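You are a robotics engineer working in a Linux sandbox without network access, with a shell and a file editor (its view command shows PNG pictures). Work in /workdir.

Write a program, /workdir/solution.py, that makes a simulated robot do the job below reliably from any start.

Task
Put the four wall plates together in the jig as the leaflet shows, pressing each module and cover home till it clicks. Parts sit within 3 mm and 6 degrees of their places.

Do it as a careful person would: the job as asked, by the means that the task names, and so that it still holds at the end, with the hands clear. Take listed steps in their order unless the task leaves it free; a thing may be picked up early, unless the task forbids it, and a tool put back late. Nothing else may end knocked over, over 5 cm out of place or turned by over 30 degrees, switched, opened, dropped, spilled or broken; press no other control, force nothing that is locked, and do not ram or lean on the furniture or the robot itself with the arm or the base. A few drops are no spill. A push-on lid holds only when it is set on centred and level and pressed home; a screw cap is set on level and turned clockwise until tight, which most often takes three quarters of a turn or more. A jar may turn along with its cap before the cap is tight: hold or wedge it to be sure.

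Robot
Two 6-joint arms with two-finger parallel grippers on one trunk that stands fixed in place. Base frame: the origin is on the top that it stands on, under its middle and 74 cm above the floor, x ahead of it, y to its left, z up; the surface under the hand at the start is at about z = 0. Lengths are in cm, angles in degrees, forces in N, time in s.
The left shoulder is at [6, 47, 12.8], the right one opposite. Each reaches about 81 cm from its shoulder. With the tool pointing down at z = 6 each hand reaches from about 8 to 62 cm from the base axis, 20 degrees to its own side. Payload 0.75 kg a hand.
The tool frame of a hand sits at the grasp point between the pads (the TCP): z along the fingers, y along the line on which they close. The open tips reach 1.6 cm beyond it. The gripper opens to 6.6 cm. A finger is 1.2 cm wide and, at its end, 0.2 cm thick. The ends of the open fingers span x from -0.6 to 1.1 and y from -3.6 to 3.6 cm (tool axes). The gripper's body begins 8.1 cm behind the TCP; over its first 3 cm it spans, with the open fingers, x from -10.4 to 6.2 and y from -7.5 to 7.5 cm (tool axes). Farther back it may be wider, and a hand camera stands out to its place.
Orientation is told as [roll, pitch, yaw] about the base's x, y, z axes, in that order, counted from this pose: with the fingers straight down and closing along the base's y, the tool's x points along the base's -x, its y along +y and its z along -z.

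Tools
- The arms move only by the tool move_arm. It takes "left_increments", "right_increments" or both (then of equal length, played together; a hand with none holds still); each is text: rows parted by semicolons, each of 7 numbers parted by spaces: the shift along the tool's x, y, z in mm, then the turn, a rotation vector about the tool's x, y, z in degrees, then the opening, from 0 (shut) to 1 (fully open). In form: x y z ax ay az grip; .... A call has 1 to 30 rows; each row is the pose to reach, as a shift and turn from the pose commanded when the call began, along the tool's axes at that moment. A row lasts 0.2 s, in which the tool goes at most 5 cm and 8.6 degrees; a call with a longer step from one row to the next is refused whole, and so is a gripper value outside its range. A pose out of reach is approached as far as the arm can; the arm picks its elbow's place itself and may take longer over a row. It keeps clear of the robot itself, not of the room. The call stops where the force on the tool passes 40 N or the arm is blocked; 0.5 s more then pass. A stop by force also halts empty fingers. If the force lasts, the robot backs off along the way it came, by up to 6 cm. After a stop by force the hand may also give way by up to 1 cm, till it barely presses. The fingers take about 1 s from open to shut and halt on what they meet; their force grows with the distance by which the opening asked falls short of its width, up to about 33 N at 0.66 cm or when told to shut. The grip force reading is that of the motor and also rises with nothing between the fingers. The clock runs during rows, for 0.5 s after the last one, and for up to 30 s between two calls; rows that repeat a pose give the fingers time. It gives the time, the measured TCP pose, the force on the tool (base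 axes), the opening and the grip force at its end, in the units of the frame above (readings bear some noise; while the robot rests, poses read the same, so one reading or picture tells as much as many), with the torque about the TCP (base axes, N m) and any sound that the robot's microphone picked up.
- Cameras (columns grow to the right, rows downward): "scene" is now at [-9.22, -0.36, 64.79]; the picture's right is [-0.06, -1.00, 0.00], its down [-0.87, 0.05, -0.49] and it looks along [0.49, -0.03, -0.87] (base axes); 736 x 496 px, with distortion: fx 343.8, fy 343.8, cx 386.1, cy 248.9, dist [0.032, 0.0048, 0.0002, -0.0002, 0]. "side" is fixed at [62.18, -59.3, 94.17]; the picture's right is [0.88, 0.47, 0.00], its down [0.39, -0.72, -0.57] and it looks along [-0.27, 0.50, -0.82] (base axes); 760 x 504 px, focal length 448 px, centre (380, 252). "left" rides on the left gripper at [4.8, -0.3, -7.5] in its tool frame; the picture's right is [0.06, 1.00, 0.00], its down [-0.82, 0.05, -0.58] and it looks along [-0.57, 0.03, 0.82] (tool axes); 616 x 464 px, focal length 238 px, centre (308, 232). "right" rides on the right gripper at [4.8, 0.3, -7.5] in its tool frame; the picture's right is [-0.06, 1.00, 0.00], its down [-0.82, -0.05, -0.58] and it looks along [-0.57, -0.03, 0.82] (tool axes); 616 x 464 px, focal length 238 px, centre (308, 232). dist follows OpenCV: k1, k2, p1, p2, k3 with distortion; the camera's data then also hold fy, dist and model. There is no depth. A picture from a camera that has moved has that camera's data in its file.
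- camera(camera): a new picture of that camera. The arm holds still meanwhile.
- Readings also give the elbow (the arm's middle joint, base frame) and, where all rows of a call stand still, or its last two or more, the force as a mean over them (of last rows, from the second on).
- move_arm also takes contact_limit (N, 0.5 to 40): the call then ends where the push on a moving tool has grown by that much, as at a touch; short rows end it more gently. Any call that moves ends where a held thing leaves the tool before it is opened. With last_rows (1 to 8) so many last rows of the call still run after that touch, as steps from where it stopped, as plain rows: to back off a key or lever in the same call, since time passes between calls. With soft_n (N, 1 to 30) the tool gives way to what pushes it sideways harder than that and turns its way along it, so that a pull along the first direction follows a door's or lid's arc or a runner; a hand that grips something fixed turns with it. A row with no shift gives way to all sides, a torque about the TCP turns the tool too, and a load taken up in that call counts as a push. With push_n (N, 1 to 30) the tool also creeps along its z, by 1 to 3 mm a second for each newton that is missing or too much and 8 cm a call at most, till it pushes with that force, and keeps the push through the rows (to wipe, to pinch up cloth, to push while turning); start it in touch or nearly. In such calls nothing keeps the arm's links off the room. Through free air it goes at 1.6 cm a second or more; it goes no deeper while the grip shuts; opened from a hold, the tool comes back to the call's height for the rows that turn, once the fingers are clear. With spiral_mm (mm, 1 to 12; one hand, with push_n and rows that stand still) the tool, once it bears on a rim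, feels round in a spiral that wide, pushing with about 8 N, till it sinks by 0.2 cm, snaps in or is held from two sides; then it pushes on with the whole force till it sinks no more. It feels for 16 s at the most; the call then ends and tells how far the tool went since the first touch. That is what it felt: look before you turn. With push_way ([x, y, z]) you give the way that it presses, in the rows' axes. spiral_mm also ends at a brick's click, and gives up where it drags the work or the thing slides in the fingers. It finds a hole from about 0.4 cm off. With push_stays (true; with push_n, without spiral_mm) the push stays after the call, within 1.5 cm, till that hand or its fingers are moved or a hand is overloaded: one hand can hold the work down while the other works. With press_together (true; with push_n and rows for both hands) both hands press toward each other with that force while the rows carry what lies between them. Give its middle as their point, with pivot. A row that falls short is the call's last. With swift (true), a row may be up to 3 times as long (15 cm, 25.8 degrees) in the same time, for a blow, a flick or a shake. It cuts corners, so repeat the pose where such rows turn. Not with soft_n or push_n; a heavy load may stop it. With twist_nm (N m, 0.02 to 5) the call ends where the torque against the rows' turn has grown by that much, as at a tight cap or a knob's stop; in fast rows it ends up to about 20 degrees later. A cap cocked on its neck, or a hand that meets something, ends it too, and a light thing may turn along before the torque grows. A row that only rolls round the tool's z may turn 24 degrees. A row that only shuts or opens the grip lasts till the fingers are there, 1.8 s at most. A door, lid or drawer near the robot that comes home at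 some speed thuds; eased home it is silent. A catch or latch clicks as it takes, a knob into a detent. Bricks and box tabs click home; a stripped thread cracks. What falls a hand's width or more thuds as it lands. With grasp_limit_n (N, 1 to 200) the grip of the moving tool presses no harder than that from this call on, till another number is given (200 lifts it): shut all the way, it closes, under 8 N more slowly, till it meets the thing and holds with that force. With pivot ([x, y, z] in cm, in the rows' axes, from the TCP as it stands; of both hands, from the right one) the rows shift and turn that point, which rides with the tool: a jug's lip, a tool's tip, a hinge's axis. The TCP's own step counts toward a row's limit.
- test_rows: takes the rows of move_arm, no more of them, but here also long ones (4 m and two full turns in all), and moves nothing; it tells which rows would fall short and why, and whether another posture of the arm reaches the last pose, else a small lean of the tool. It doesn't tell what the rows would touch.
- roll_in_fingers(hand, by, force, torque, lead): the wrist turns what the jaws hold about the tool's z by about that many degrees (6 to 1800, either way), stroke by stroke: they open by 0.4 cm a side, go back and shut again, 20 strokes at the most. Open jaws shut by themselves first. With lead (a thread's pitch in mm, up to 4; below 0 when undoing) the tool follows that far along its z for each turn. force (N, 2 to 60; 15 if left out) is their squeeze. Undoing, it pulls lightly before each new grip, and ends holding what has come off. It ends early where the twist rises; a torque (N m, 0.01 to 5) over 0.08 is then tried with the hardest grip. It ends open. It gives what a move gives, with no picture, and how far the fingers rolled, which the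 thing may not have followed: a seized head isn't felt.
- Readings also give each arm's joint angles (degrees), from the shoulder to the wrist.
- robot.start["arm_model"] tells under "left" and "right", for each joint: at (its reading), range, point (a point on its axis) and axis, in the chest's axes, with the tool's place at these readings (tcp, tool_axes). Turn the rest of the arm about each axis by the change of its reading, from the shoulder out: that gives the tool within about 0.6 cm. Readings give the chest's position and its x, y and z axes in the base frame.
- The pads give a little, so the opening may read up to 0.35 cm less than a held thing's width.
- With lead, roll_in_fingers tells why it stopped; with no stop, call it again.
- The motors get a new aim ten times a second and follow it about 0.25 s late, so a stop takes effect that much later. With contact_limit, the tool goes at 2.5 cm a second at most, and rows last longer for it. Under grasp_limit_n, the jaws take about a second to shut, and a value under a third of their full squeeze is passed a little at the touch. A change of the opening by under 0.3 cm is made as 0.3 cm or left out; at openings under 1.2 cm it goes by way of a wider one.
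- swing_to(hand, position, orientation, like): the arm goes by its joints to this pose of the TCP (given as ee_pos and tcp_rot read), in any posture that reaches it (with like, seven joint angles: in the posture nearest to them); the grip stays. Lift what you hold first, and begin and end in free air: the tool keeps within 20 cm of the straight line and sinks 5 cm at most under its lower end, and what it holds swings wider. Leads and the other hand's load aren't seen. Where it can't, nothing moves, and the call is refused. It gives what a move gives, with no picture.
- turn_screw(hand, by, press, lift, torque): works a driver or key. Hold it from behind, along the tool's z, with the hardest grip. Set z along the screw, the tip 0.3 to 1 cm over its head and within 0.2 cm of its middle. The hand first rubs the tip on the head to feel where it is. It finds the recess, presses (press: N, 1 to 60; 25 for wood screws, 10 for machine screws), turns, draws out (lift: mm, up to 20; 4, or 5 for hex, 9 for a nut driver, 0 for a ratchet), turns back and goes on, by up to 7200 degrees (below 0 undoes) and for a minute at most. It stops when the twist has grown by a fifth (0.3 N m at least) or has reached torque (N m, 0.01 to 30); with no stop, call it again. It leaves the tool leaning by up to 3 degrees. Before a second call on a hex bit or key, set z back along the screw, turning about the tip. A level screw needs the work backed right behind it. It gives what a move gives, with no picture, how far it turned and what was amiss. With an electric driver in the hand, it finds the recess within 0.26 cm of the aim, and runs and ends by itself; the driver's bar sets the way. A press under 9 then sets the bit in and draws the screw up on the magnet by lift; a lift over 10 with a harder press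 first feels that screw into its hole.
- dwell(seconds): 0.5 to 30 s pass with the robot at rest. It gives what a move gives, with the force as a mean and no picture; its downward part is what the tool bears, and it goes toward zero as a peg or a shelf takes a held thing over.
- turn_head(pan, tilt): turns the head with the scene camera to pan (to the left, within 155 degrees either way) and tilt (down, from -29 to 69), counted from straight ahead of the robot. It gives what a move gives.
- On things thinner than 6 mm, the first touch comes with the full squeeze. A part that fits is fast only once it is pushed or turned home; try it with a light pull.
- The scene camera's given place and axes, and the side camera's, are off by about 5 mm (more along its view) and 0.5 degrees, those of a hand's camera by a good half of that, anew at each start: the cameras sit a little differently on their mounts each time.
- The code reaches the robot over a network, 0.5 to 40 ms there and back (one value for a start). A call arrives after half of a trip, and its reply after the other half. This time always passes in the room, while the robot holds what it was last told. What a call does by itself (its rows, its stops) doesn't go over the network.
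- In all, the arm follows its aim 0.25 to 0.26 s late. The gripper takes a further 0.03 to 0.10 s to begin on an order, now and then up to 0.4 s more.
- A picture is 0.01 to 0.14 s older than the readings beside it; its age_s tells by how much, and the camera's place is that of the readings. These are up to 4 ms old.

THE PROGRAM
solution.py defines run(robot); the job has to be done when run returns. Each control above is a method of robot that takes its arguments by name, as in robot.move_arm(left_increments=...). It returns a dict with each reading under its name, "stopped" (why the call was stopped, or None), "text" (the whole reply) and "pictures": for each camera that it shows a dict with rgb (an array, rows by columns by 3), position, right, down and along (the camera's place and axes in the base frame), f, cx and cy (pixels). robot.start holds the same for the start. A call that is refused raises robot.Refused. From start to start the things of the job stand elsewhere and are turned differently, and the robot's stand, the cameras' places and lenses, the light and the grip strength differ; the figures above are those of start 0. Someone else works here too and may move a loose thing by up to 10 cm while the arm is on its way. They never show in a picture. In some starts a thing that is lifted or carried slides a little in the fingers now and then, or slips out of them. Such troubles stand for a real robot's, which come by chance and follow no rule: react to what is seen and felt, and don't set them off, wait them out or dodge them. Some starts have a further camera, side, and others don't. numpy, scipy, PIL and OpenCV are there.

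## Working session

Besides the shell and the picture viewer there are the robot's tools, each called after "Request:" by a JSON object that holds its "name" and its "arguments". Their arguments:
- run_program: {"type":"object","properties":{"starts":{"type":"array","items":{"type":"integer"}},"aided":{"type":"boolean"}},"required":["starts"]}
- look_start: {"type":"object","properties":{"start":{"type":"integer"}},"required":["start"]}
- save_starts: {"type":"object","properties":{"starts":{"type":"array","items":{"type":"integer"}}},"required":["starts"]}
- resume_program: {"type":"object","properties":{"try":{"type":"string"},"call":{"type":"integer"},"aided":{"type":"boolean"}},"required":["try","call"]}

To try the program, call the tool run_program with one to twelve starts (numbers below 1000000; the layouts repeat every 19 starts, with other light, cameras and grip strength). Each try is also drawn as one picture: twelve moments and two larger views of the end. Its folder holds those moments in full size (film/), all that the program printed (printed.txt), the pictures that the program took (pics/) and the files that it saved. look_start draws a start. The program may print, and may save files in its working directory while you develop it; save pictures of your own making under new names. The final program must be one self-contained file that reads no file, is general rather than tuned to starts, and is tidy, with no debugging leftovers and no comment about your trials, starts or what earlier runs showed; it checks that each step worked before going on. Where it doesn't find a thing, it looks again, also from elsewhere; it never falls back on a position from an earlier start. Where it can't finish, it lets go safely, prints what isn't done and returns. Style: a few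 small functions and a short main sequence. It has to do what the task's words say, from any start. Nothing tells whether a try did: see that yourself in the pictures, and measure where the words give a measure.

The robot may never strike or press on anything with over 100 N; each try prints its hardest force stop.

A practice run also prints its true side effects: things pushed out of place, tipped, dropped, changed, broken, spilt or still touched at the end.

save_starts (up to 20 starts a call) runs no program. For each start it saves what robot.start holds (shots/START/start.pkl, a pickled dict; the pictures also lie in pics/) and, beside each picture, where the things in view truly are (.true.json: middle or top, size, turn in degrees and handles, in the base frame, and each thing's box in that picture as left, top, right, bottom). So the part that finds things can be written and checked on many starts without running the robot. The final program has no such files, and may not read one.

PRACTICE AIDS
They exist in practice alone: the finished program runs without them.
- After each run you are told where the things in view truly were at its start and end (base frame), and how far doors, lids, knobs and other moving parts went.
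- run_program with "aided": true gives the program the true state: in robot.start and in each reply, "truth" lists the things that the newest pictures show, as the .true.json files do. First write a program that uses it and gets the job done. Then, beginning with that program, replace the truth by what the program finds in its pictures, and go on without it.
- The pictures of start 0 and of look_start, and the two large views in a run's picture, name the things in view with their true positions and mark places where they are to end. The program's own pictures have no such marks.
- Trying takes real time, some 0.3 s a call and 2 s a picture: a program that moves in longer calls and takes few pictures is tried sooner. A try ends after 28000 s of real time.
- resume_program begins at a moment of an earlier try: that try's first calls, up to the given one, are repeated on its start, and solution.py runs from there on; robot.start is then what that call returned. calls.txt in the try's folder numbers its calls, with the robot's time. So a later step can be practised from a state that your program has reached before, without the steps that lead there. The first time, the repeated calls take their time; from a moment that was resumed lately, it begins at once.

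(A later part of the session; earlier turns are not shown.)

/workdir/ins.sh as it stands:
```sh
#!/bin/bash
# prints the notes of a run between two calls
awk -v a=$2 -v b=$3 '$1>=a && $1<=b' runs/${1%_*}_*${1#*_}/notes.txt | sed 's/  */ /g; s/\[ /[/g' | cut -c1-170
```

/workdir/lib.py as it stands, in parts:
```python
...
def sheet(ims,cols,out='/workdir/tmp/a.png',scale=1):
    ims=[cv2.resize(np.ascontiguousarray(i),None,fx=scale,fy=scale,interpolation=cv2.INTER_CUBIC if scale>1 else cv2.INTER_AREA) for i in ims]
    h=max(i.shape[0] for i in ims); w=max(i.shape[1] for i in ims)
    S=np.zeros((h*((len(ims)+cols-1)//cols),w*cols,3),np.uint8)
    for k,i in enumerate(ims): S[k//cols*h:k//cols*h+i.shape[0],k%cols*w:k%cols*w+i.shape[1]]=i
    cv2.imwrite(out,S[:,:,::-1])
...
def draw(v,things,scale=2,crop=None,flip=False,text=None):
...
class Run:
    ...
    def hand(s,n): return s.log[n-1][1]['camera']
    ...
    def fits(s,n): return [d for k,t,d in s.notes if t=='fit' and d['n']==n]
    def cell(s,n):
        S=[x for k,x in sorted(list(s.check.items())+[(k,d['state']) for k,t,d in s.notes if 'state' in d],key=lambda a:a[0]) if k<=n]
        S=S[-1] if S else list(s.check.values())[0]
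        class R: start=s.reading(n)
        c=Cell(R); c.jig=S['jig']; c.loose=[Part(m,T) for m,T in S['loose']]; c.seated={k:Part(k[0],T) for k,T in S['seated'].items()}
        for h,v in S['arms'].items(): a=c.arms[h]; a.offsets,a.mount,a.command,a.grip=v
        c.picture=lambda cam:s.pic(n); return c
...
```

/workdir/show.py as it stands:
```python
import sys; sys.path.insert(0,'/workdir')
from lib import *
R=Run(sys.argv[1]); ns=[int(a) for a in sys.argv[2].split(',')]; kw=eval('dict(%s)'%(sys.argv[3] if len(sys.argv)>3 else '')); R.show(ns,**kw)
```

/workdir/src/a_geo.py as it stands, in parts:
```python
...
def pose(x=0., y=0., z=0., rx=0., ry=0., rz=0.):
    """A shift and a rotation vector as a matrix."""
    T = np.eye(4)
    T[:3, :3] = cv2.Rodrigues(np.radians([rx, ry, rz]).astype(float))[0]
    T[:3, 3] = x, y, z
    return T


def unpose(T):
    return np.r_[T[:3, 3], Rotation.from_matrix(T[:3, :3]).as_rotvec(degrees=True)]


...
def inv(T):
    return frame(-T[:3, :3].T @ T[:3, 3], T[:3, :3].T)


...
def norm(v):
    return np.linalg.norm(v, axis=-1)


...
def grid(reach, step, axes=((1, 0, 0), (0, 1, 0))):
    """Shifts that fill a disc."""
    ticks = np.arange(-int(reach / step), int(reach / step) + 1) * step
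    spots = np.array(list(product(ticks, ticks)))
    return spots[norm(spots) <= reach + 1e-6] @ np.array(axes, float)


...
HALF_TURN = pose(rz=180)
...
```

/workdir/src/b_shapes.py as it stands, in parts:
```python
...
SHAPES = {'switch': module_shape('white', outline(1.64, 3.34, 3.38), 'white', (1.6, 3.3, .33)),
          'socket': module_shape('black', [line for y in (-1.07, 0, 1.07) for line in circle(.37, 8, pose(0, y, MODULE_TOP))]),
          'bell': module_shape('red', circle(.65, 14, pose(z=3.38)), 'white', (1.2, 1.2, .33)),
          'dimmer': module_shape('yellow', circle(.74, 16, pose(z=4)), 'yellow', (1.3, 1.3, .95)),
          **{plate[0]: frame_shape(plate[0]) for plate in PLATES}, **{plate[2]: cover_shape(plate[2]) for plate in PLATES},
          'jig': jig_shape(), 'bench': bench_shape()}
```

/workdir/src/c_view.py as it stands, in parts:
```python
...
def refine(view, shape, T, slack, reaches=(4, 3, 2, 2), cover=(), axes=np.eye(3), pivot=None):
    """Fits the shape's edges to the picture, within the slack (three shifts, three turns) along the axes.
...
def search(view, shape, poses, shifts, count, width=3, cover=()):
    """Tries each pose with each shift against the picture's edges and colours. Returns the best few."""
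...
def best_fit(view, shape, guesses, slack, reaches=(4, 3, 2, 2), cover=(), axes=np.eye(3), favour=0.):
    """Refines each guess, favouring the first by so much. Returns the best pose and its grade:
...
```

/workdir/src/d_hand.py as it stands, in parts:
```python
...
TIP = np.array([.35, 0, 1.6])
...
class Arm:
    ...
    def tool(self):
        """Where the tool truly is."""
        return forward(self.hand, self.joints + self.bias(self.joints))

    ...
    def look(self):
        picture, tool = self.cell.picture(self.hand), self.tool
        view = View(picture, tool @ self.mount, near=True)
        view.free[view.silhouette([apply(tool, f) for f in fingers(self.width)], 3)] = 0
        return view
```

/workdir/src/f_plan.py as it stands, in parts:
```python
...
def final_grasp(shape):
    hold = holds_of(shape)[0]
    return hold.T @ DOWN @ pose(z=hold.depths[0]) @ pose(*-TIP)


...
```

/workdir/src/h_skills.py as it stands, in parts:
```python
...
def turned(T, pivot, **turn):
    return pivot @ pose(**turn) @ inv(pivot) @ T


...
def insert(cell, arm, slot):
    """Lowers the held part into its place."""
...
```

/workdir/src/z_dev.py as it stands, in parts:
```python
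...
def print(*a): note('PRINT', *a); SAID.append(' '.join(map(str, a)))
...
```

```bash
cd /workdir && grep -n "=====" runs/009_start1904/notes.txt | tail -5; ./ins.sh 009_1904 870 1030 | grep -v "^[0-9]* *slide.*xxxx" | head -120
```

```text
871:792 ===== ('switch', 3, 2)
948:860 ===== ('white', 0, 0)
1010:916 ===== ('green', 1, 0)
1060:958 ===== ('blue', 2, 0)
1101:992 ===== ('pink', 3, 0)
870 plan white [45.87 -37.5 1.8 ] right cost 0.9 w 6 open 6.6 tilt 30 [43. 5.76 0. 0. 0. 90. ] ()
870 done approach 
871 slide right to [45.86 -37.5 3.22] miss [0.08 0.09 -0.01] F [2.1, -0.5, 3.4]
872 slide right to [45.86 -37.5 1.5 ] miss [0.08 0.08 0.03] F [1.1, 0.5, 3.2]
873 width 0.0 -> 5.91
874 slide right to [45.67 -37.67 4.91] miss [0.03 -0.06 0.01] F [-0.1, -0.6, -5.9]
875 held white grade 1.72 w 5.91 grasp [-0.9 0. 0.54 -0.14 29.68 0.36]
875 done take 
877 travel right to [42.99 3.7 6.94] miss [-0.12 -0.03 0.06]
878 held white grade 1.58 w 5.91 grasp [-0.91 0. 0.57 -0.06 29.93 0.28]
879 slide right to [42.99 3.7 4.54] miss [-0.08 -0.05 -0.02] F [11.4, 11.2, 3.7]
880 width 7.2 -> 6.59
881 slide right to [43.02 3.73 8.06] miss [-0.03 -0.08 0.02] F [-6.6, -7.3, -1.7]
881 done set_down 
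882 plan white [43. 3.26 0.6 ] left cost 0.8 w 6 open 6.6 tilt 0 final ()
884 travel right to [25.65 -48. 30.4 ] miss [0.28 0.19 -0.1 ]
886 travel left to [43. 3.26 3.7 ] miss [-0.05 -0.09 -0.01]
887 done look_closely 
888 plan white [43.07 4.57 0.68] left cost 0.5 w 6 open 6.6 tilt 1 final ()
888 done approach 
889 slide left to [43.07 4.57 2.18] miss [0.03 0.04 0.13] F [11.6, -16.2, -1.9]
890 slide left to [43.07 4.57 0.38] miss [0.04 0.05 0.15] F [-0.1, -1.7, 3.9]
891 width 0.0 -> 5.91
892 slide left to [42.93 4.55 3.64] miss [-0.02 -0.03 0.14] F [2.2, -1.4, -5.6]
893 held white grade 1.68 w 5.91 grasp [0.02 -0.01 0.28 -0.17 -0.32 0. ]
893 done take 
895 swing left to [29.52 6.15 6.07] miss [-0.1 -0.05 0.07]
895 travel left to [29.52 6.15 6.07] miss [-0.1 -0.05 0.07]
896 held white grade 1.73 w 5.91 grasp [0.01 -0.01 0.3 -0.23 -0.46 0.13]
896 seat ('white', 0, 0) [0.62 -0.04 -0.56 0.01 -0. 0.29]
897 slide left to [30.15 6.11 3.84] miss [0.2 0.07 0.02] F [0.2, -1.3, 2.9]
898 slide left to [30.15 6.11 3.84] miss [-0.08 0.24 -0.31] F [-2.1, 1.7, -0.2]
899 slide left to [30.15 6.11 3.84] miss [0.03 0.08 0.07] F [3.7, -7.7, 6.0]
900 held white grade 1.79 w 5.93 grasp [0.03 -0.01 0.3 -0.19 -1.73 0.11]
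900 seat ('white', 0, 0) [0.9 0.07 0.3 0.03 0.03 0.56]
901 slide left to [30.45 6.22 4.69] miss [-0.05 -0.06 0. ] F [1.6, -0.7, -5.2]
902 slide left to [30.45 6.22 2.84] miss [-0.13 -0.06 -0.46] F [-0.2, 0.1, 10.7]
902 done insert 
903 width 7.2 -> 6.59
904 slide left to [30.43 6.23 5.9 ] miss [-0.02 0.06 -0.03] F [-0.1, -0.8, -4.5]
905 width 5.0 -> 5.0
906 slide left to [30.43 6.23 4.9 ] miss [-0.14 -0.1 0.13] F [1.1, 1.0, 2.9]
907 slide left to [30.43 6.23 4.9 ] miss [-0.06 -0.14 0.11] F [5.5, -7.6, -2.6]
908 slide left to [30.43 6.23 4.9 ] miss [-0.07 0.01 -0.04] F [-3.5, 8.3, -1.5]
909 push 6 miss [-0.08 0.06 -0.75] F [2.5, -3.2, 16.5]
910 push 14 miss [-0.07 0.06 -0.76] F [3.1, -4.3, 18.5]
911 push 22 miss [-0.07 0.06 -0.74] F [-1.8, 6.6, 19.9]
912 push 30 miss [-0.05 0.07 -0.72] F [3.4, -7.4, 35.3]
913 STOPPED move_arm stopped in row 2 (left hand): the force on the tool passed its limit at 40 N (the readings are from after the stop); the commanded pose is now the me
913 push 36 miss [-0.08 0.06 -0.76] F [1.7, -3.0, 3.4]
914 slide left to [30.43 6.23 6.9 ] miss [-0.35 0.36 -0.99] F [2.0, -2.2, -4.0]
914 done press False
915 slide left to [30.43 6.23 7. ] miss [-0.2 0.27 -0.91] F [0.5, -0.2, 2.7]
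916 ===== ('green', 1, 0)
918 swing left to [25.65 48. 30.4 ] miss [-0. -0.09 -0.07]
918 travel left to [25.65 48. 30.4 ] miss [-0. -0.09 -0.07]
919 survey 3 loose 17 seated t 1406.1
920 plan green [25.41 -35.69 1.3 ] right cost 1.5 w 6 open 6.6 tilt 7 final ()
921 travel right to [25.4 -35.69 5.2 ] miss [0.22 0.24 0.28]
922 done look_closely 
923 plan green [24.99 -35.45 1.46] right cost 0.0 w 6 open 6.6 tilt 10 final ()
923 done approach 
924 slide right to [25.04 -35.45 3.92] miss [0.22 0.2 0.14] F [5.1, 3.0, 0.1]
925 slide right to [25.04 -35.45 3.92] miss [0.16 0.15 0.13] F [-3.4, -4.5, -0.8]
926 slide right to [25.04 -35.45 3.92] miss [0.15 -0.02 0.05] F [-4.2, -2.7, -1.5]
927 slide right to [25.04 -35.45 3.92] miss [0.08 -0.01 0.04] F [-3.9, -1.6, 0.5]
928 slide right to [25.04 -35.45 1.17] miss [0.24 0.23 0.13] F [1.6, 0.1, 3.2]
929 slide right to [25.04 -35.45 1.17] miss [0.17 0.03 0.09] F [-1.6, 0.8, -1.1]
930 width 0.0 -> 5.91
931 slide right to [24.89 -35.48 4.6 ] miss [0.22 0.08 0.07] F [-0.6, 0.1, -5.1]
932 held green grade 1.70 w 5.91 grasp [0.17 0. 0.16 -0.04 -0.41 0.09]
932 done take 
934 swing right to [29.39 -2.44 6.18] miss [-0.03 0.11 0.19]
934 travel right to [29.39 -2.44 6.18] miss [-0.03 0.11 0.19]
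935 held green grade 1.68 w 5.91 grasp [0.18 0. 0.15 -0.01 -0.54 0.03]
935 seat ('green', 1, 0) [0.51 -0. -0.44 -0.02 -0.1 -0.26]
936 slide right to [29.89 -2.44 4.1 ] miss [0.11 0.11 0.21] F [0.8, 1.2, 3.3]
937 held green grade 1.67 w 5.91 grasp [0.18 0. 0.15 0.07 -0.52 0.04]
937 seat ('green', 1, 0) [-0.52 -0.09 0.16 -0.05 0.08 0.11]
938 slide right to [28.87 -2.53 4.7 ] miss [0.07 0.08 0.05] F [6.5, 10.8, -2.6]
939 slide right to [28.87 -2.53 4.7 ] miss [0.07 -0.02 0.02] F [-5.7, -8.7, -0.5]
940 slide right to [28.87 -2.53 2.85] miss [-0.09 -0.07 -0.9 ] F [-1.3, -1.3, 12.9]
941 slide right to [28.87 -2.53 4.85] miss [0.08 0. -0.06] F [0.6, 1.1, -5.0]
942 held green grade 1.71 w 5.91 grasp [-0.04 0. 0.32 -0.02 10.98 -0.06]
942 seat ('green', 1, 0) [0.07 0.14 0.02 -0.07 -0.05 -0.16]
943 slide right to [29.36 -2.3 4.49] miss [-0.2 0.09 0.01] F [-7.5, -10.4, -1.3]
944 slide right to [29.36 -2.3 4.49] miss [-0.06 0.11 0.19] F [8.1, 10.3, -0.9]
945 slide right to [29.36 -2.3 4.49] miss [0.01 -0.02 0. ] F [2.1, 3.5, -4.2]
946 slide right to [29.36 -2.3 2.64] miss [-0.01 0.06 -0.16] F [-1.1, -2.9, 7.0]
946 done insert 
947 width 7.2 -> 6.59
948 slide right to [29.61 -2.3 5.62] miss [-0. -0.14 0. ] F [6.3, 12.7, -1.1]
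949 width 5.0 -> 5.0
950 slide right to [29.61 -2.3 4.62] miss [-0.04 -0.04 0.09] F [-0.3, 1.1, 2.9]
951 push 6 miss [0.03 0.04 -0.35] F [1.4, 1.7, 13.1]
952 push 14 miss [0.02 0.06 -0.35] F [-1.1, -4.0, 12.7]
953 push 22 miss [0.02 0.05 -0.34] F [-4.0, -8.5, 17.2]
954 TEXT heard: snap
954 push 30 miss [0.06 0.1 -0.22] F [-3.3, -7.3, 24.7]
955 push 36 miss [0.06 0.09 -0.21] F [-1.7, -5.9, 32.7]
956 slide right to [29.61 -2.3 6.62] miss [0.02 -0.06 -0.13] F [0.1, 0.9, -4.9]
956 done press True
957 slide right to [29.61 -2.3 6.72] miss [-0.01 0.13 0.1 ] F [2.8, 6.9, -0.4]
958 ===== ('blue', 2, 0)
959 travel right to [25.65 -48. 30.4 ] miss [0.17 0.09 -0.02]
960 survey 2 loose 18 seated t 1457.6
961 plan blue [45.61 -50.26 1.69] right cost 0.0 w 6 open 6.6 tilt 1 final ()
962 travel right to [45.61 -50.26 4.87] miss [0.02 -0.01 -0.12]
963 done look_closely 
964 plan blue [45.57 -49.98 1.82] right cost 0.0 w 6 open 6.6 tilt 0 final ()
964 done approach 
965 slide right to [45.57 -49.97 3.27] miss [0.17 0.12 0.09] F [1.0, -0.9, 3.4]
966 slide right to [45.57 -49.97 3.27] miss [-0.07 0.05 -0.04] F [-4.2, 0.2, 1.1]
967 slide right to [45.57 -49.97 1.52] miss [0.09 0.01 0.01] F [0.9, -0.7, 3.7]
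968 width 0.0 -> 5.91
969 slide right to [45.4 -49.99 4.91] miss [-0.09 -0.01 0.09] F [0.6, -1.1, -5.1]
970 held blue grade 1.62 w 5.91 grasp [0.08 0. 0.15 -0.18 0.33 -0.28]
970 done take 
972 swing right to [29.47 -11.04 6.21] miss [0.09 -0.07 0.03]
972 travel right to [29.47 -11.04 6.21] miss [0.09 -0.07 0.03]
```

```bash
cd /workdir && python3 show.py 009_1904 896,900,915,935,937,942 "cols=3,crop=(130,40,490,400),scale=1.6"
```

```text
(no output)
```

View /workdir/tmp/a.png

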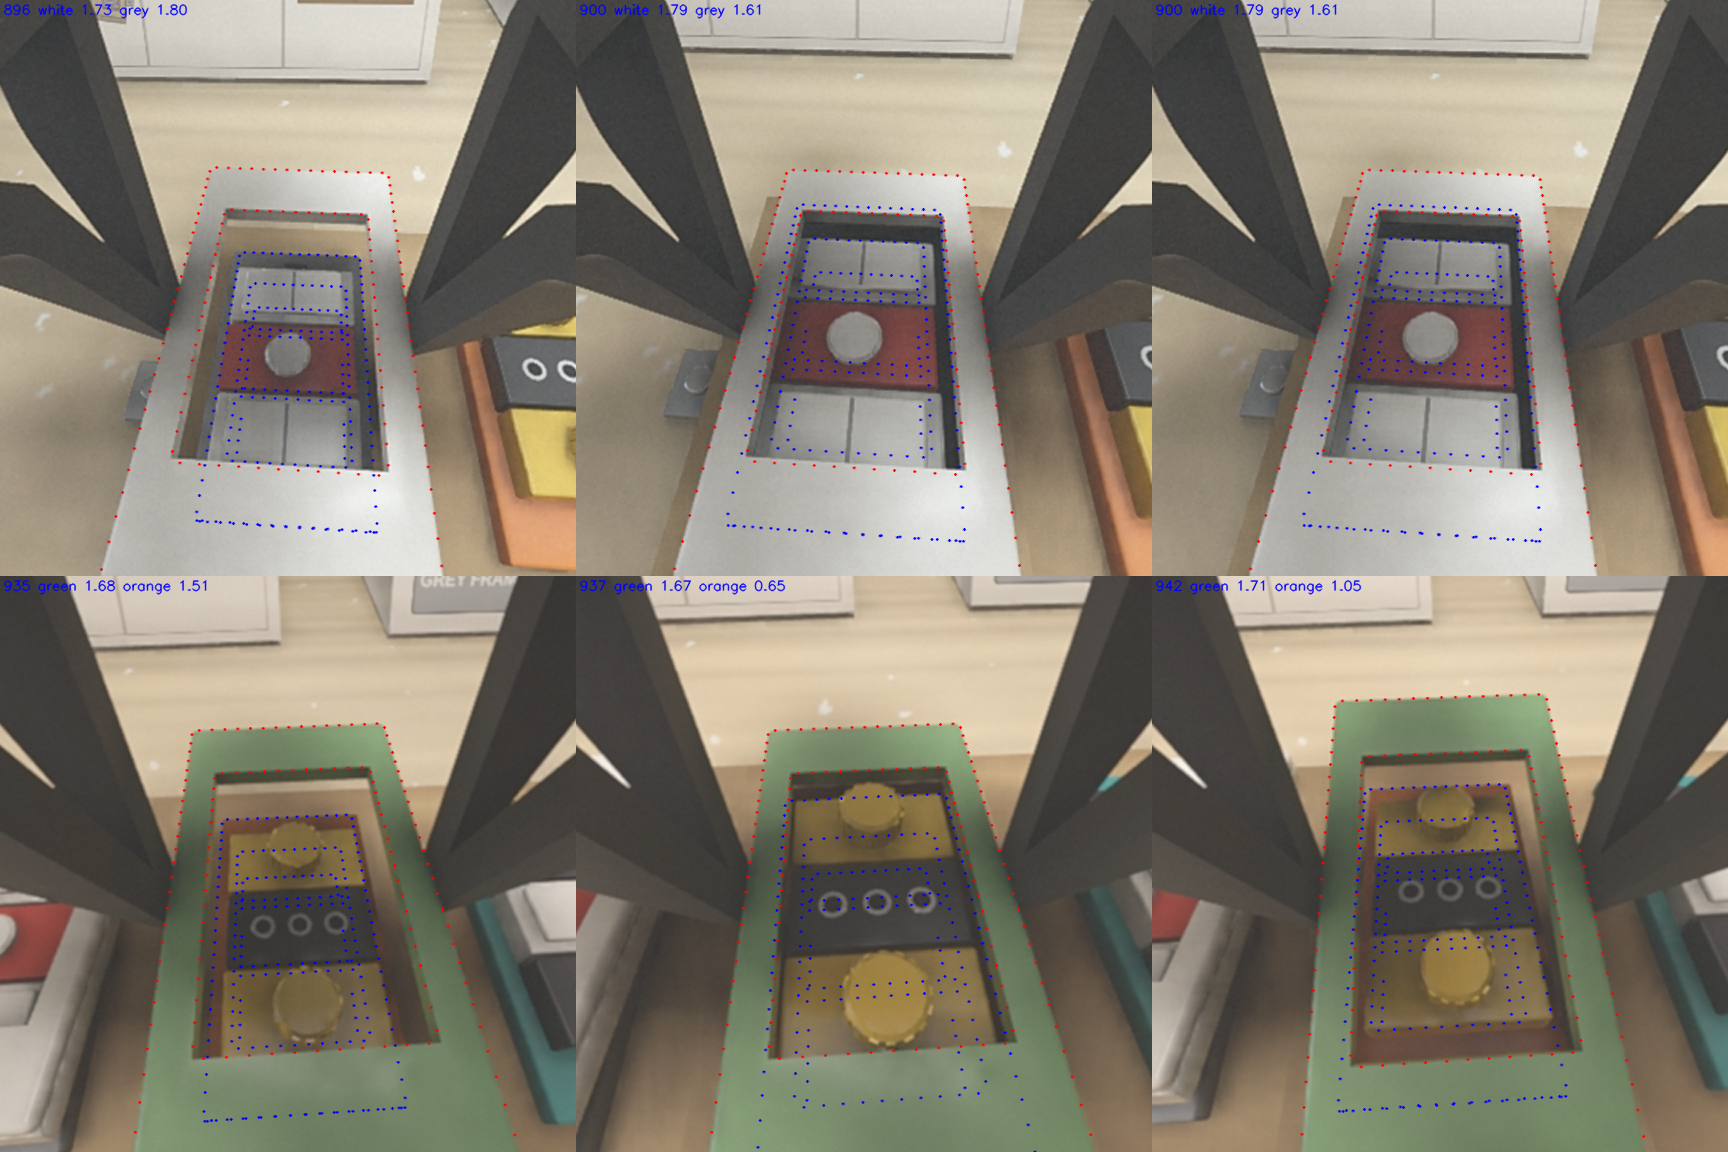

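```bash
cd /workdir && for s in 1902 1904 1907 1908 1909 1910; do echo == $s; awk '/===== \(.white/{f=1} f' runs/009_start$s/notes.txt | grep -B1 -E "done insert|heard|done press" | grep -v "^--" | grep -vE "slide.* 6\.[0-9 ]*\] miss" | sed 's/  */ /g' | cut -c1-100; done
```

```text
== 1902
811 slide left to [29.74 6.25 2.95] miss [-0. -0.09 0.01] F [2.0, -2.1, 3.2]
811 done insert 
821 push 22 miss [ 0.11 -0.13 0.03] F [-1.0, 1.7, 16.5]
822 TEXT heard: snap
824 done press True
901 slide right to [29.96 -2.3 2.53] miss [-0.02 -0.02 -0.14] F [2.3, 6.2, 9.4]
901 done insert 
908 push 22 miss [ 0.09 0.09 -0.23] F [-4.0, -6.5, 18.2]
909 TEXT heard: snap
911 done press True
933 slide right to [ 30.08 -10.96 2.45] miss [ 0.09 0.02 -0.07] F [1.2, 2.5, 10.1]
933 done insert 
940 push 22 miss [0.04 0.16 0.06] F [-2.3, -2.7, 17.3]
941 TEXT heard: snap
943 done press True
963 slide right to [ 29.35 -19.58 3.19] miss [-0.13 -0.24 -0.67] F [0.1, -0.8, 15.4]
963 done insert 
973 done press False
== 1904
902 slide left to [30.45 6.22 2.84] miss [-0.13 -0.06 -0.46] F [-0.2, 0.1, 10.7]
902 done insert 
914 done press False
946 slide right to [29.36 -2.3 2.64] miss [-0.01 0.06 -0.16] F [-1.1, -2.9, 7.0]
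946 done insert 
953 push 22 miss [ 0.02 0.05 -0.34] F [-4.0, -8.5, 17.2]
954 TEXT heard: snap
956 done press True
979 slide right to [ 29.2 -10.94 2.95] miss [-0.08 -0. -0.2 ] F [1.1, 0.9, 7.2]
979 done insert 
987 push 22 miss [ 0.06 0.08 -0.08] F [0.0, 0.8, 19.4]
988 TEXT heard: snap
990 done press True
1013 slide right to [ 30.12 -19.46 3.01] miss [ 0.15 0.03 -0.47] F [-2.4, -1.8, 17.6]
1013 done insert 
1023 done press False
== 1907
876 slide left to [30.21 6.68 3.73] miss [-0.11 -0.01 -0.11] F [1.0, -1.3, 2.2]
876 done insert 
886 push 22 miss [-0.04 -0.19 -0.02] F [-2.5, 5.8, 15.4]
887 TEXT heard: snap
889 done press True
940 slide right to [30.49 -1.92 3.45] miss [-0.01 0.03 -0.47] F [-0.7, -3.8, 8.5]
940 done insert 
950 done press False
970 slide right to [ 30.31 -10.51 2.66] miss [-0.1 -0.03 -0.1 ] F [1.1, 0.8, 6.2]
970 done insert 
976 push 14 miss [ 0.09 0.06 -0.15] F [-4.8, -7.9, 10.8]
977 TEXT heard: snap
979 done press True
== 1908
861 slide left to [30.84 6.38 2.9 ] miss [-0.04 0.2 -0.54] F [0.5, -1.2, 10.1]
861 done insert 
871 done press False
901 slide right to [29.91 -2.38 2.59] miss [-0.06 -0.02 -0.63] F [0.1, -2.3, 10.2]
901 done insert 
908 push 22 miss [ 0.09 0.01 -0.29] F [-0.9, 1.6, 20.1]
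909 TEXT heard: snap
911 done press True
931 slide right to [ 29.62 -11.16 2.6 ] miss [-0.2 -0.13 -0.33] F [0.3, 0.8, 7.5]
931 done insert 
938 push 22 miss [ 0.15 0.05 -0.28] F [-4.8, -5.1, 20.2]
939 TEXT heard: snap
941 slide right to [ 29.41 -11.16 7.03] miss [-0.01 -0.06 -0.09] F [-0.2, 0.9, -5.5]
941 done press True
967 slide right to [ 29.36 -19.32 2.77] miss [0.03 0.11 0.01] F [0.8, 0.0, 5.4]
967 done insert 
974 push 22 miss [0.19 0.2 0.05] F [-5.1, -6.7, 16.6]
975 TEXT heard: snap
977 done press True
== 1909
749 slide left to [25.76 11.32 2.63] miss [ 0.09 -0.07 -0.17] F [0.7, -3.3, 8.5]
749 done insert 
756 push 22 miss [-0.01 -0.11 -0.35] F [-2.2, 5.6, 20.4]
757 TEXT heard: snap
759 done press True
== 1910
848 slide left to [28.91 11.28 3.1 ] miss [-0.03 0.04 -0.49] F [-1.0, 2.7, 6.9]
848 done insert 
859 slide left to [28.92 11.27 7.06] miss [-0.09 -0.05 0.05] F [0.2, 0.9, -4.7]
859 done press False
1073 slide right to [29.42 2.7 2.93] miss [0.13 0.02 0.13] F [0.6, 0.4, 4.4]
1073 done insert 
1080 push 22 miss [-0. 0.11 -0.02] F [-4.7, -11.2, 16.5]
1081 TEXT heard: snap
1083 done press True
1104 slide right to [29.34 -6.03 3.11] miss [ 0.1 -0.02 0.1 ] F [0.1, 1.3, 2.5]
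1104 done insert 
1111 push 22 miss [ 0.19 0.09 -0.01] F [-4.7, -6.9, 15.9]
1112 TEXT heard: snap
1114 done press True
1138 slide right to [ 29.13 -14.71 3.07] miss [-0.13 -0.13 -0.37] F [-0.1, -0.7, 9.5]
1138 done insert 
1145 push 22 miss [ 0.12 0.09 -0.02] F [-5.3, -5.7, 16.2]
1146 TEXT heard: snap
1148 done press True
```

```bash
cd /workdir && ./ins.sh 009_1901 30 62; echo ....; ./ins.sh 009_1901 556 585; echo; ./ins.sh 009_1908 440 470
```

```text
30 swing right to [28.82 -4.7 11.4 ] miss [0.05 -0.06 0.04]
32 swing right to [28.32 -19.31 10.55] miss [0.05 -0.02 0. ]
34 swing right to [29.88 -14.33 12.4 ] miss [-0.09 0.07 -0.03]
36 swing right to [35.33 -6.12 12.4 ] miss [-0.13 0.11 -0.02]
38 swing right to [25.65 -48. 30.4 ] miss [0.02 -0.04 -0.02]
38 calibrated 16 [30.13 -6.29 0. 0. 0. 0.03] [-0.81 -0.85 1.08 2.42 -0.89 0.18] [-0.61 -1.39 1.17 3.19 -1.32 -4.27]
38 ===== ('grey', 0, 0)
39 survey 20 loose 0 seated t 49.0
40 plan grey [20.13 25.89 1. ] left cost 0.0 w 5.2 open 6.4 tilt 0 final ()
41 travel left to [20.13 25.89 4.5 ] miss [0.11 -0.04 0.13]
42 SETBACK in look_closely the grey is not where it was
42 SETBACK in approach the grey is not where it was
42 PRINT the grey is not where it was
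43 width 7.4 -> 6.6
44 slide left to [20.04 25.89 8.39] miss [0. 0. 0.05] F [1.1, 0.5, -4.5]
45 travel left to [25.65 48. 30.4 ] miss [0.02 0.02 -0.06]
46 survey 20 loose 0 seated t 67.6
47 plan grey [12.74 27.75 1. ] left cost 0.0 w 5.2 open 6.4 tilt 0 final ()
48 travel left to [12.74 27.75 4.5 ] miss [-0. -0.16 0.1 ]
49 done look_closely 
50 plan grey [12.89 27.89 1.03] left cost 0.0 w 5.2 open 6.4 tilt 0 final ()
50 done approach 
51 slide left to [12.89 27.89 2.84] miss [-0.06 -0.1 0.08] F [-0.7, -1.4, 3.2]
52 slide left to [12.89 27.89 1.38] miss [0.03 -0.06 0.05] F [1.5, -0.1, 3.4]
53 width 0.0 -> 5.07
54 slide left to [12.82 28. 4.81] miss [-0. 0.06 -0.03] F [1.0, 1.3, -4.8]
55 held grey grade 1.92 w 5.07 grasp [0.06 0.01 0.12 0.12 0.27 -0.09]
55 done take 
56 STOPPED move_arm stopped in row 11 (left hand): the held thing left the tool; the commanded pose is now the measured one
56 SETBACK in travel the arm was stopped on its way
56 SETBACK in insert the arm was stopped on its way
56 PRINT the arm was stopped on its way
57 width 0.8 -> 0.81
58 slide left to [21.73 16.83 9.3 ] miss [-0.13 0.32 -0.63] F [0.6, -0.6, -4.3]
60 swing left to [25.65 48. 30.4 ] miss [-0.02 -0.06 -0.04]
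60 travel left to [25.65 48. 30.4 ] miss [-0.02 -0.06 -0.04]
61 survey 20 loose 0 seated t 91.8
62 plan grey [20.27 18.37 1. ] left cost 0.0 w 5.2 open 6.4 tilt 0 final ()
....
556 slide right to [30.03 -10.67 7.53] miss [-0.05 0.02 -0.07] F [-4.4, -7.3, -0.9]
557 ===== ('socket', 3, 1)
558 travel right to [25.65 -48. 30.4 ] miss [0.1 -0.09 -0.09]
559 survey 9 loose 11 seated t 791.8
560 plan socket [38.73 -47.52 1.04] right cost 3.2 w 4.18 open 5.4 tilt 10 [45.5 -21.29 0. 0. 0. -75. ] ()
561 travel right to [39.72 -47.86 4.76] miss [-0.04 0.14 0.06]
562 done look_closely 
563 plan socket [38.75 -46.96 1.12] right cost 4.5 w 4.18 open 5.4 tilt 0 [34.13 -14.89 2.4 0. 0. 90. ] ()
563 done approach 
564 slide right to [39.74 -47.29 3.14] miss [0.07 0.07 0.07] F [8.4, -1.0, -2.3]
565 slide right to [39.74 -47.29 1.55] miss [0.06 0.16 0. ] F [-0.6, -0.7, 6.0]
566 width 0.0 -> 4.08
567 slide right to [39.64 -47.43 4.95] miss [0.04 -0.08 -0.02] F [1.4, 0.7, -4.6]
568 held socket grade 1.78 w 4.08 grasp [0.84 0.01 0.6 0.66 -59.79 -0.52]
568 done take 
570 travel right to [34.14 -14.18 7.07] miss [0.12 0.14 0. ]
571 held socket grade 1.62 w 4.08 grasp [0.94 0.01 0.59 0.88 -61.89 -0.63]
572 slide right to [34.14 -14.18 4.67] miss [0.05 0.07 -0.59] F [-1.1, -3.7, 10.6]
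573 slide right to [34.14 -14.18 4.62] miss [0.01 -0.03 -0.65] F [-8.6, -7.8, 10.2]
574 slide right to [34.14 -14.18 4.62] miss [-0.04 -0.13 -0.65] F [-5.2, -4.6, 8.1]
574 SETBACK in set_down something is in the way of the socket
574 PRINT something is in the way of the socket
575 slide right to [34.18 -14.05 8.26] miss [0.1 -0.05 0.05] F [-1.5, -0.8, -5.9]
578 travel right to [42.99 -24.45 4.72] miss [0.13 0.21 0.04]
579 held socket grade 1.69 w 4.08 grasp [0.96 0.01 0.57 0.7 -62.14 -0.48]
580 slide right to [42.99 -24.45 2.32] miss [0.09 0.11 -0.61] F [-5.8, -6.5, 8.1]
581 slide right to [42.99 -24.45 2.27] miss [0.07 0.09 -0.67] F [-4.8, -5.0, 8.7]
582 slide right to [42.99 -24.45 2.27] miss [0.08 0.11 -0.67] F [4.1, 5.6, 9.3]
582 SETBACK in set_down something is in the way of the socket
582 EXCEPTION Traceback (most recent call last):

440 slide left to [29.91 6.23 7.51] miss [0.12 0.09 -0.09] F [0.6, 0.8, -5.1]
441 ===== ('socket', 1, 1)
442 travel left to [25.65 48. 30.4 ] miss [0.14 0.11 -0.01]
443 survey 11 loose 9 seated t 658.0
444 plan socket [38.63 -3.49 1.07] right cost 1.0 w 4.18 open 5.4 tilt 10 [48. -16.7 0. 0. 0. -60. ] ()
446 travel right to [39.66 -3.65 4.82] miss [-0.01 -0.05 -0. ]
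447 done look_closely 
448 plan socket [38.64 -3.64 1.1 ] right cost 1.0 w 4.18 open 5.4 tilt 10 [48. -16.7 0. 0. 0. -60. ] ()
448 done approach 
449 slide right to [39.67 -3.79 3.17] miss [0.01 0.05 0.05] F [0.4, 0.8, 2.8]
450 slide right to [39.67 -3.79 0.91] miss [0.03 0.09 0.03] F [1.2, 1.1, 2.6]
451 width 0.0 -> 4.09
452 slide right to [39.6 -3.89 4.27] miss [0.06 0.05 0.06] F [1.4, 1.1, -6.3]
453 held socket grade 1.66 w 4.09 grasp [0.39 0.01 0.8 0.38 -58.07 0.02]
453 done take 
454 travel right to [48.57 -17.68 4.43] miss [0.13 0.23 0.1 ]
455 held socket grade 1.70 w 4.09 grasp [0.42 0.01 0.8 0.36 -58.38 0.15]
456 slide right to [48.57 -17.68 2.03] miss [0.17 0.35 -0.5 ] F [-8.2, -9.8, 7.8]
457 slide right to [48.57 -17.68 1.98] miss [0. 0.15 -0.57] F [-10.2, -13.3, 6.7]
458 slide right to [48.57 -17.68 1.98] miss [-0. 0.1 -0.55] F [5.8, 9.6, 8.2]
458 SETBACK in set_down something is in the way of the socket
458 PRINT something is in the way of the socket
459 slide right to [48.57 -17.78 5.53] miss [0.09 0.02 -0.05] F [0.5, -1.1, -4.1]
460 travel right to [48.56 -17.66 4.44] miss [0.22 0.03 0.08]
461 held socket grade 1.69 w 4.09 grasp [0.44 0.01 0.79 0.47 -58.6 0.26]
462 slide right to [48.56 -17.66 2.04] miss [0.16 0.09 -0.49] F [-4.4, -2.8, 8.0]
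463 slide right to [48.56 -17.66 1.99] miss [0.02 -0. -0.56] F [-7.3, -9.8, 7.0]
464 slide right to [48.56 -17.66 1.99] miss [0.02 -0.02 -0.55] F [5.4, 10.0, 7.6]
465 width 5.4 -> 5.39
466 slide right to [48.39 -17.68 5.49] miss [0.03 -0. -0.09] F [0.3, 0.3, -4.2]
466 done set_down 
468 travel right to [25.65 -48. 30.4 ] miss [0.22 -0.08 0.18]
469 survey 11 loose 9 seated t 696.4
470 plan socket [48. -16.7 1.53] right cost 0.0 w 4.18 open 5.4 tilt 0 final ()
```

```bash
cd /workdir && python3 show.py 009_1901 562,568,571,579 "cols=4,crop=(158,60,458,400),scale=1.3" && cp tmp/a.png tmp/b.png && python3 show.py 009_1908 447,453,455,461 "cols=4,crop=(158,60,458,400),scale=1.3" && python3 -c "
import cv2,numpy as np
cv2.imwrite('/workdir/tmp/a.png',np.vstack([cv2.imread('/workdir/tmp/b.png'),cv2.imread('/workdir/tmp/a.png')]))"
```

```text
(no output)
```

View /workdir/tmp/a.png

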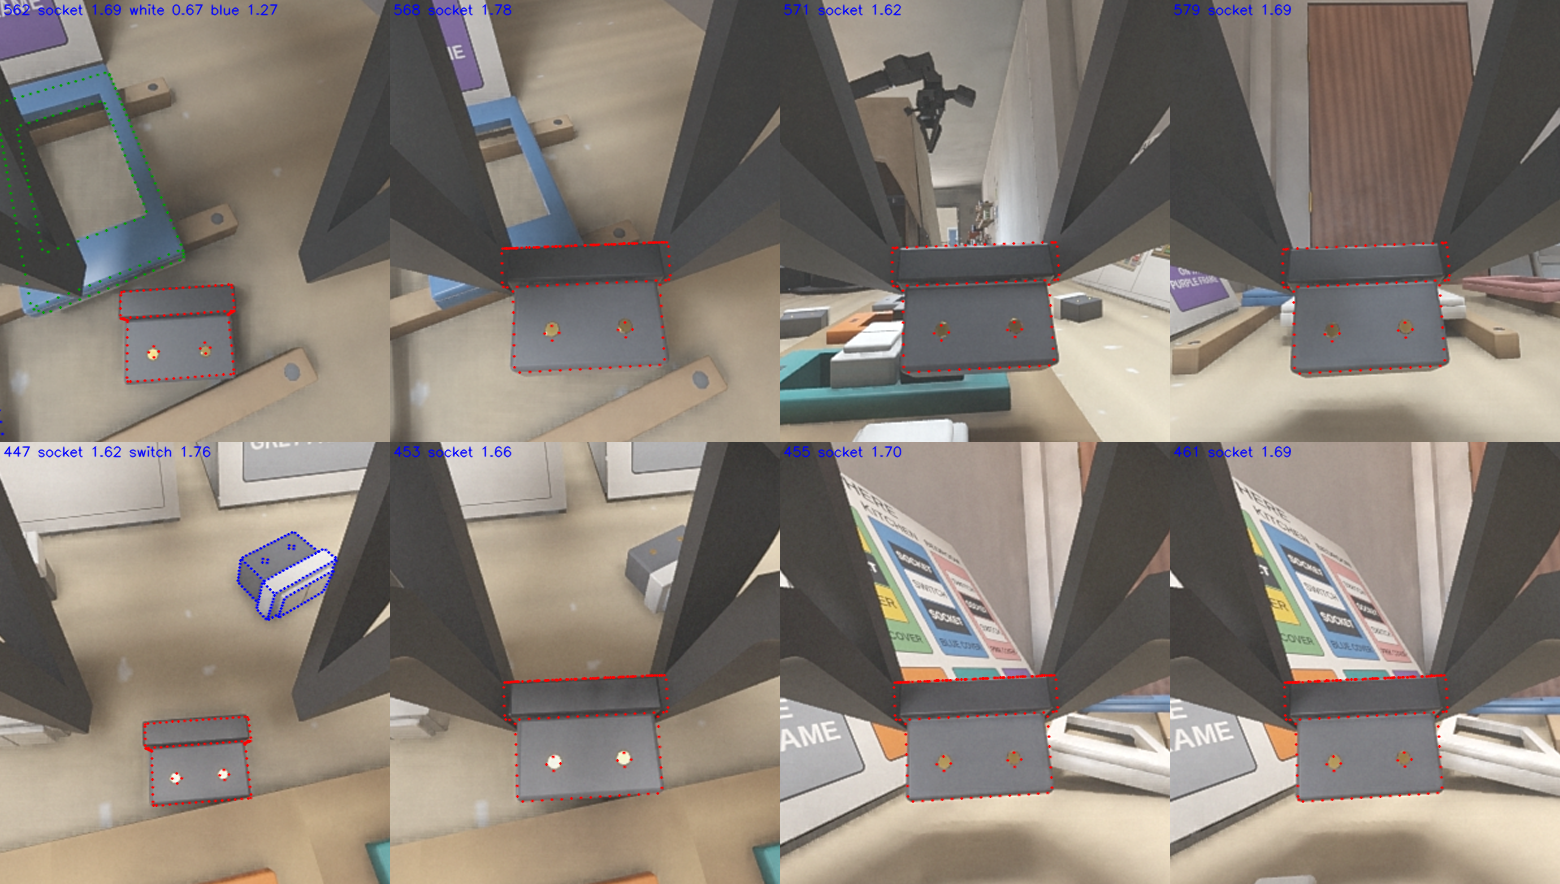

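```bash
cd /workdir && cat /tmp/h1.py; ls runs/009_start1901/pics | wc -l; du -sh runs
```

```text
import sys; sys.path.insert(0,'/workdir')
from lib import *
R=Run(sys.argv[1]); ims=[]; first=None
for i,(n,t,d) in enumerate(R.notes):
    if t.startswith('held') or 'SETBACK in look_at_held' in t:
        f=R.fits(n)[0]; c=R.cell(n); arm=c.arms[R.hand(n)]; arm.held=Part(f['name'],f['T'])
        if R.notes[i+1][1].startswith('done take'): g=inv(f['T'])@arm.tool
        arm.grasp=g; t0=time.time()
        try: v=look_at_held(arm)
        except Setback as e: print(e)
        if R.notes[i+1][1].startswith('done take'): g=arm.grasp
        print(n,f['name'],'%.2f'%arm.held.grade,unpose(inv(g)@arm.grasp),'%.1f'%(time.time()-t0))
        if SHAPES[f['name']].kind=='module': ims.append(draw(v,[(arm.held.shape,arm.held.T)],2,(218,110,398,260),True,str(n)))
sheet(ims[:20],5)
256
1.2G	runs
```

```bash
cd /workdir && cat > /tmp/h2.py <<'EOF'
import sys; sys.path.insert(0,'/workdir')
from lib import *
def cases(R):
    T=None;out=[];g=None
    for i,(n,t,d) in enumerate(R.notes):
        if t.startswith('done look_closely'):
            F=R.fits(n); F=[f for f in F[:2] if f['name']==F[0]['name'] and norm(f['T'][:3,3]-F[0]['T'][:3,3])<3.5]
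            T=max(F,key=lambda f:f['grade'])['T']
        if t.startswith('  slide'): target,tool=d['target'],d['tool']
        if t.startswith('  width 0.0'): g=inv(T)@target@pose(*(inv(target)@tool)[:3,3]*[1,0,1]); first=True
        if t.startswith('held'):
            f=R.fits(n)[0]; c=R.cell(n); arm=c.arms[R.hand(n)]
            out.append((n,f['name'],g,inv(f['T'])@arm.tool,f['grade'],first)); first=False
    return out
if __name__=='__main__':
  for r in sys.argv[1:]:
    R=Run(r); prev=None
    for n,name,g,found,grade,first in cases(R):
        base=g if first else prev
        d=unpose(inv(pose(*TIP))@inv(base)@found@pose(*TIP)); prev=found
        pitch=unpose(inv(final_grasp(SHAPES[name]))@(g if g[0,0]<0 else HALF_TURN@g))[4]
        if abs(d[4])>5 or norm(d[:3])>.4: print(r,n,name,'first' if first else '     ','pitch %.0f'%pitch,d,'%.2f'%grade)
EOF
python3 /tmp/h2.py 009_1901 009_1902 009_1904 009_1907 009_1908 009_1909 009_1910
```

```text
009_1901 196 purple       pitch 0 [-0.06  0.    0.04  0.06 -8.32  0.07] 1.63
009_1901 322 socket first pitch -56 [ 0.01 -0.03 -0.02 -0.29 -5.85  0.46] 1.67
009_1901 325 socket       pitch -56 [ 0.01  0.03  0.37 -0.03  7.37  0.16] 1.59
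009_1901 568 socket first pitch -85 [ 0.34 -0.    1.09  0.13 25.7  -0.8 ] 1.78
009_1902 312 socket first pitch -56 [ 0.04  0.02 -0.63  0.34 -8.58 -0.69] 1.72
009_1902 316 socket       pitch -56 [-0.05 -0.01  0.89 -0.04 10.2  -0.13] 1.66
009_1902 873 green       pitch 0 [-0.08  0.    0.01  0.04 -6.26  0.15] 1.72
009_1902 926 blue first pitch 0 [-0.52  0.01  0.66 -0.5  -1.48 -0.59] 1.73
009_1904 942 green       pitch 0 [ 0.09  0.    0.07 -0.09 11.51 -0.1 ] 1.71
009_1907 87 orange       pitch 0 [ 0.01 -0.   -0.66  0.04 -0.48 -0.02] 1.64
009_1907 173 purple       pitch 0 [ 0.06  0.    0.05 -0.02  7.56  0.06] 1.71
009_1907 179 purple       pitch 0 [-0.08  0.    0.02 -0.28 -8.45  0.04] 1.69
009_1907 291 socket first pitch -84 [ 0.57  0.    0.48  0.02 25.18  0.06] 1.74
009_1907 622 switch first pitch -0 [ 0.39 -0.    0.31  0.04 -0.19 -0.24] 1.67
009_1907 715 dimmer       pitch 0 [-0.04  0.   -0.42 -0.08  1.78  0.03] 1.27
009_1907 866 white       pitch 0 [-0.07 -0.   -0.63  0.24  0.54  0.29] 1.56
009_1907 930 green       pitch 0 [ 0.    0.   -0.46 -0.35 -1.36 -0.04] 1.57
009_1908 162 purple       pitch 0 [-0.07 -0.    0.05 -0.1  -9.15  0.18] 1.75
009_1908 296 socket first pitch -65 [-0.06 -0.01  0.66 -0.1   4.22  0.17] 1.68
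009_1908 453 socket first pitch -74 [ 0.34  0.    0.94  0.31 15.53 -0.21] 1.66
009_1908 775 switch first pitch 20 [0.07 0.02 0.09 0.04 5.19 0.02] 1.76
009_1908 859 white       pitch 0 [-0.07 -0.    0.04  0.   -6.57 -0.16] 1.76
009_1908 924 blue first pitch 0 [-0.34 -0.    0.6   0.05 -2.54 -0.18] 1.79
009_1909 300 switch       pitch -66 [-0.1   0.    0.18  0.27  8.07 -0.57] 1.48
009_1909 346 bell first pitch -67 [-0.14 -0.    0.41 -0.11  0.26 -0.63] 1.67
009_1909 398 socket       pitch -57 [-0.05  0.01  0.48  0.21  1.59  0.06] 1.53
009_1909 541 switch first pitch 46 [  0.23   0.03  -0.23   0.52 -18.95  -0.17] 1.64
009_1909 543 switch       pitch 46 [-0.   -0.04  0.33 -0.22 14.07 -0.07] 1.65
009_1910 554 socket       pitch -67 [ 0.09  0.    0.25  0.24  9.38 -0.07] 1.76
```

```bash
cd /workdir && cat > /tmp/h3.py <<'EOF'
import sys; sys.path.insert(0,'/workdir'); sys.path.insert(0,'/tmp')
from lib import *
from h2 import cases
todo={'009_1901':[322,568],'009_1902':[312],'009_1907':[291],'009_1908':[296,453],'009_1909':[346,541],'009_1904':[]}
ims=[]
for r,ns in todo.items():
    R=Run(r)
    for n,name,g,found,grade,first in cases(R):
        if n not in ns: continue
        c=R.cell(n); arm=c.arms[R.hand(n)]; view=arm.look(); tool=arm.tool; tips=tool@pose(*TIP); expected=tool@inv(g); axes=tool[:3,:3]; sh=SHAPES[name]
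        print(r,n,name)
        for pitch in range(-24,25,8):
            G=search(view,sh,[turned(expected,tips,ry=pitch)],grid(1.2,.08,axes[:,::2].T),1)
            T,gr=best_fit(view,sh,G,(.15,.05,.15,1,1,1),axes=axes)
            print('   ',pitch,unpose(inv(tips)@T@inv(expected)@tips),'%.2f'%gr,'%.2f'%refine(view,sh,T,[.01]*6,(2,))[1])
            if pitch==0: ims.append(draw(view,[(sh,expected,(0,0,255)),(sh,T)],2.5,(218,90,398,260),True,str(n)))
sheet(ims,4)
EOF
python3 /tmp/h3.py
```

```text
009_1901 322 socket
    -24 [  0.07   0.     0.73   0.14 -23.06  -0.49] 1.27 0.43
    -16 [ -0.03  -0.02   0.89  -0.12 -17.68  -0.36] 1.28 0.44
    -8 [ 0.03  0.02 -0.2   0.3  -7.69 -0.48] 1.28 0.51
    0 [-0.    0.03 -0.1   0.18  0.19 -0.37] 1.42 0.68
    8 [-0.01  0.03  0.07  0.16  7.03 -0.41] 1.61 0.86
    16 [-0.01 -0.02  0.71  0.1  15.9  -0.39] 1.50 0.73
    24 [ 0.1   0.    0.94  0.19 23.66 -0.32] 1.53 0.73
009_1901 568 socket
    -24 [  0.16   0.    -1.09  -0.03 -24.76   0.73] 1.75 0.84
    -16 [  0.08  -0.01  -0.75  -0.09 -16.32   0.75] 1.60 0.69
    -8 [ 0.08  0.02 -0.58 -0.08 -7.45  0.76] 1.65 0.74
    0 [ 0.14  0.   -0.55 -0.17 -0.58  0.74] 1.64 0.80
    8 [-0.24 -0.04  0.25 -0.43  7.73  0.54] 1.40 0.43
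    16 [-0.19 -0.    0.23 -0.31 16.05  0.66] 1.24 0.34
    24 [-0.36  0.02  0.55 -0.18 24.17  0.61] 1.37 0.39
009_1902 312 socket
    -24 [  0.27  -0.     0.72  -0.05 -23.9    0.64] 1.31 0.40
    -16 [  0.25  -0.01  -0.06  -0.   -15.81   0.55] 1.29 0.44
    -8 [ 0.23  0.01 -0.58 -0.14 -7.18  0.61] 1.33 0.64
    0 [ 0.16 -0.   -0.15  0.09 -1.02  0.1 ] 1.48 0.70
    8 [ 0.06 -0.01  0.63 -0.34  8.44  0.69] 1.71 0.85
    16 [ 0.14  0.02  0.77  0.31 16.07 -0.33] 1.57 0.71
    24 [ 0.18  0.02  1.21 -0.39 24.15  0.5 ] 1.64 0.77
009_1907 291 socket
    -24 [ -0.31  -0.01  -0.65  -0.02 -24.41  -0.03] 1.69 0.82
    -16 [ -0.3   -0.02  -0.26   0.01 -16.25  -0.17] 1.61 0.69
    -8 [-0.18 -0.02 -0.09 -0.03 -7.86 -0.15] 1.58 0.68
    0 [ 0.03  0.   -0.12 -0.06  0.31 -0.09] 1.50 0.65
    8 [-0.38  0.01  0.81  0.01  8.25 -0.08] 1.39 0.41
    16 [-0.02  0.    0.43  0.16 15.96  0.09] 1.29 0.39
    24 [-0.28  0.03  1.02  0.17 24.46  0.1 ] 1.38 0.41
009_1908 296 socket
    -24 [  0.16   0.     0.4    0.03 -24.24  -0.12] 1.21 0.29
    -16 [  0.12   0.    -0.14  -0.11 -15.5   -0.11] 1.36 0.44
    -8 [ 0.11 -0.   -0.54  0.03 -7.15 -0.14] 1.61 0.79
    0 [ 0.07  0.01 -0.46  0.07  0.09 -0.15] 1.60 0.78
    8 [-0.02  0.03  0.08  0.12  8.   -0.1 ] 1.48 0.65
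    16 [ 0.01  0.02  0.19  0.06 15.09 -0.15] 1.63 0.78
    24 [-0.23 -0.02  0.58  0.09 24.   -0.15] 1.48 0.50
009_1908 453 socket
    -24 [ -0.29  -0.    -0.68  -0.03 -23.12   0.07] 1.26 0.45
    -16 [ -0.08  -0.01  -0.99  -0.3  -15.65   0.22] 1.66 0.79
    -8 [-0.09 -0.01 -0.64 -0.28 -7.88  0.15] 1.52 0.70
    0 [-0.   -0.   -0.44 -0.13  0.41  0.06] 1.61 0.75
    8 [ 0.01 -0.   -0.15 -0.19  8.29  0.18] 1.61 0.77
    16 [ 0.15 -0.01  0.02 -0.08 15.58  0.13] 1.43 0.63
    24 [-0.15  0.01  0.59 -0.1  23.8   0.38] 1.37 0.47
009_1909 346 bell
    -24 [ -0.81  -0.     0.79  -0.06 -23.76   0.22] 1.09 0.31
    -16 [  0.13   0.02  -0.96   0.15 -14.7    0.38] 1.32 0.56
    -8 [ 0.11  0.01 -0.62  0.12 -8.42  0.55] 1.57 0.77
    0 [ 0.14  0.01 -0.41  0.11 -0.21  0.63] 1.67 0.89
    8 [ 0.23  0.01 -0.13  0.1   7.33  0.49] 1.54 0.76
    16 [ 0.31 -0.01  0.26 -0.12 14.86  0.68] 1.56 0.80
    24 [ 0.16 -0.01  0.95 -0.08 24.3   0.59] 1.36 0.45
009_1909 541 switch
    -24 [ -0.78  -0.01   0.82  -0.11 -24.16   0.07] 1.28 0.33
    -16 [ -0.54  -0.06   0.9   -0.32 -15.83  -0.11] 1.44 0.49
    -8 [-0.2   0.01  0.03  0.09 -8.17 -0.06] 1.36 0.44
    0 [-0.18  0.01  0.01 -0.03 -0.65  0.21] 1.70 0.77
    8 [ 0.    0.02  0.05 -0.22  8.51  0.32] 1.57 0.67
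    16 [-0.27 -0.05  0.44 -0.64 15.89  0.06] 1.74 0.80
    24 [-0.26 -0.05  0.55 -0.46 23.87 -0.21] 1.67 0.72
```

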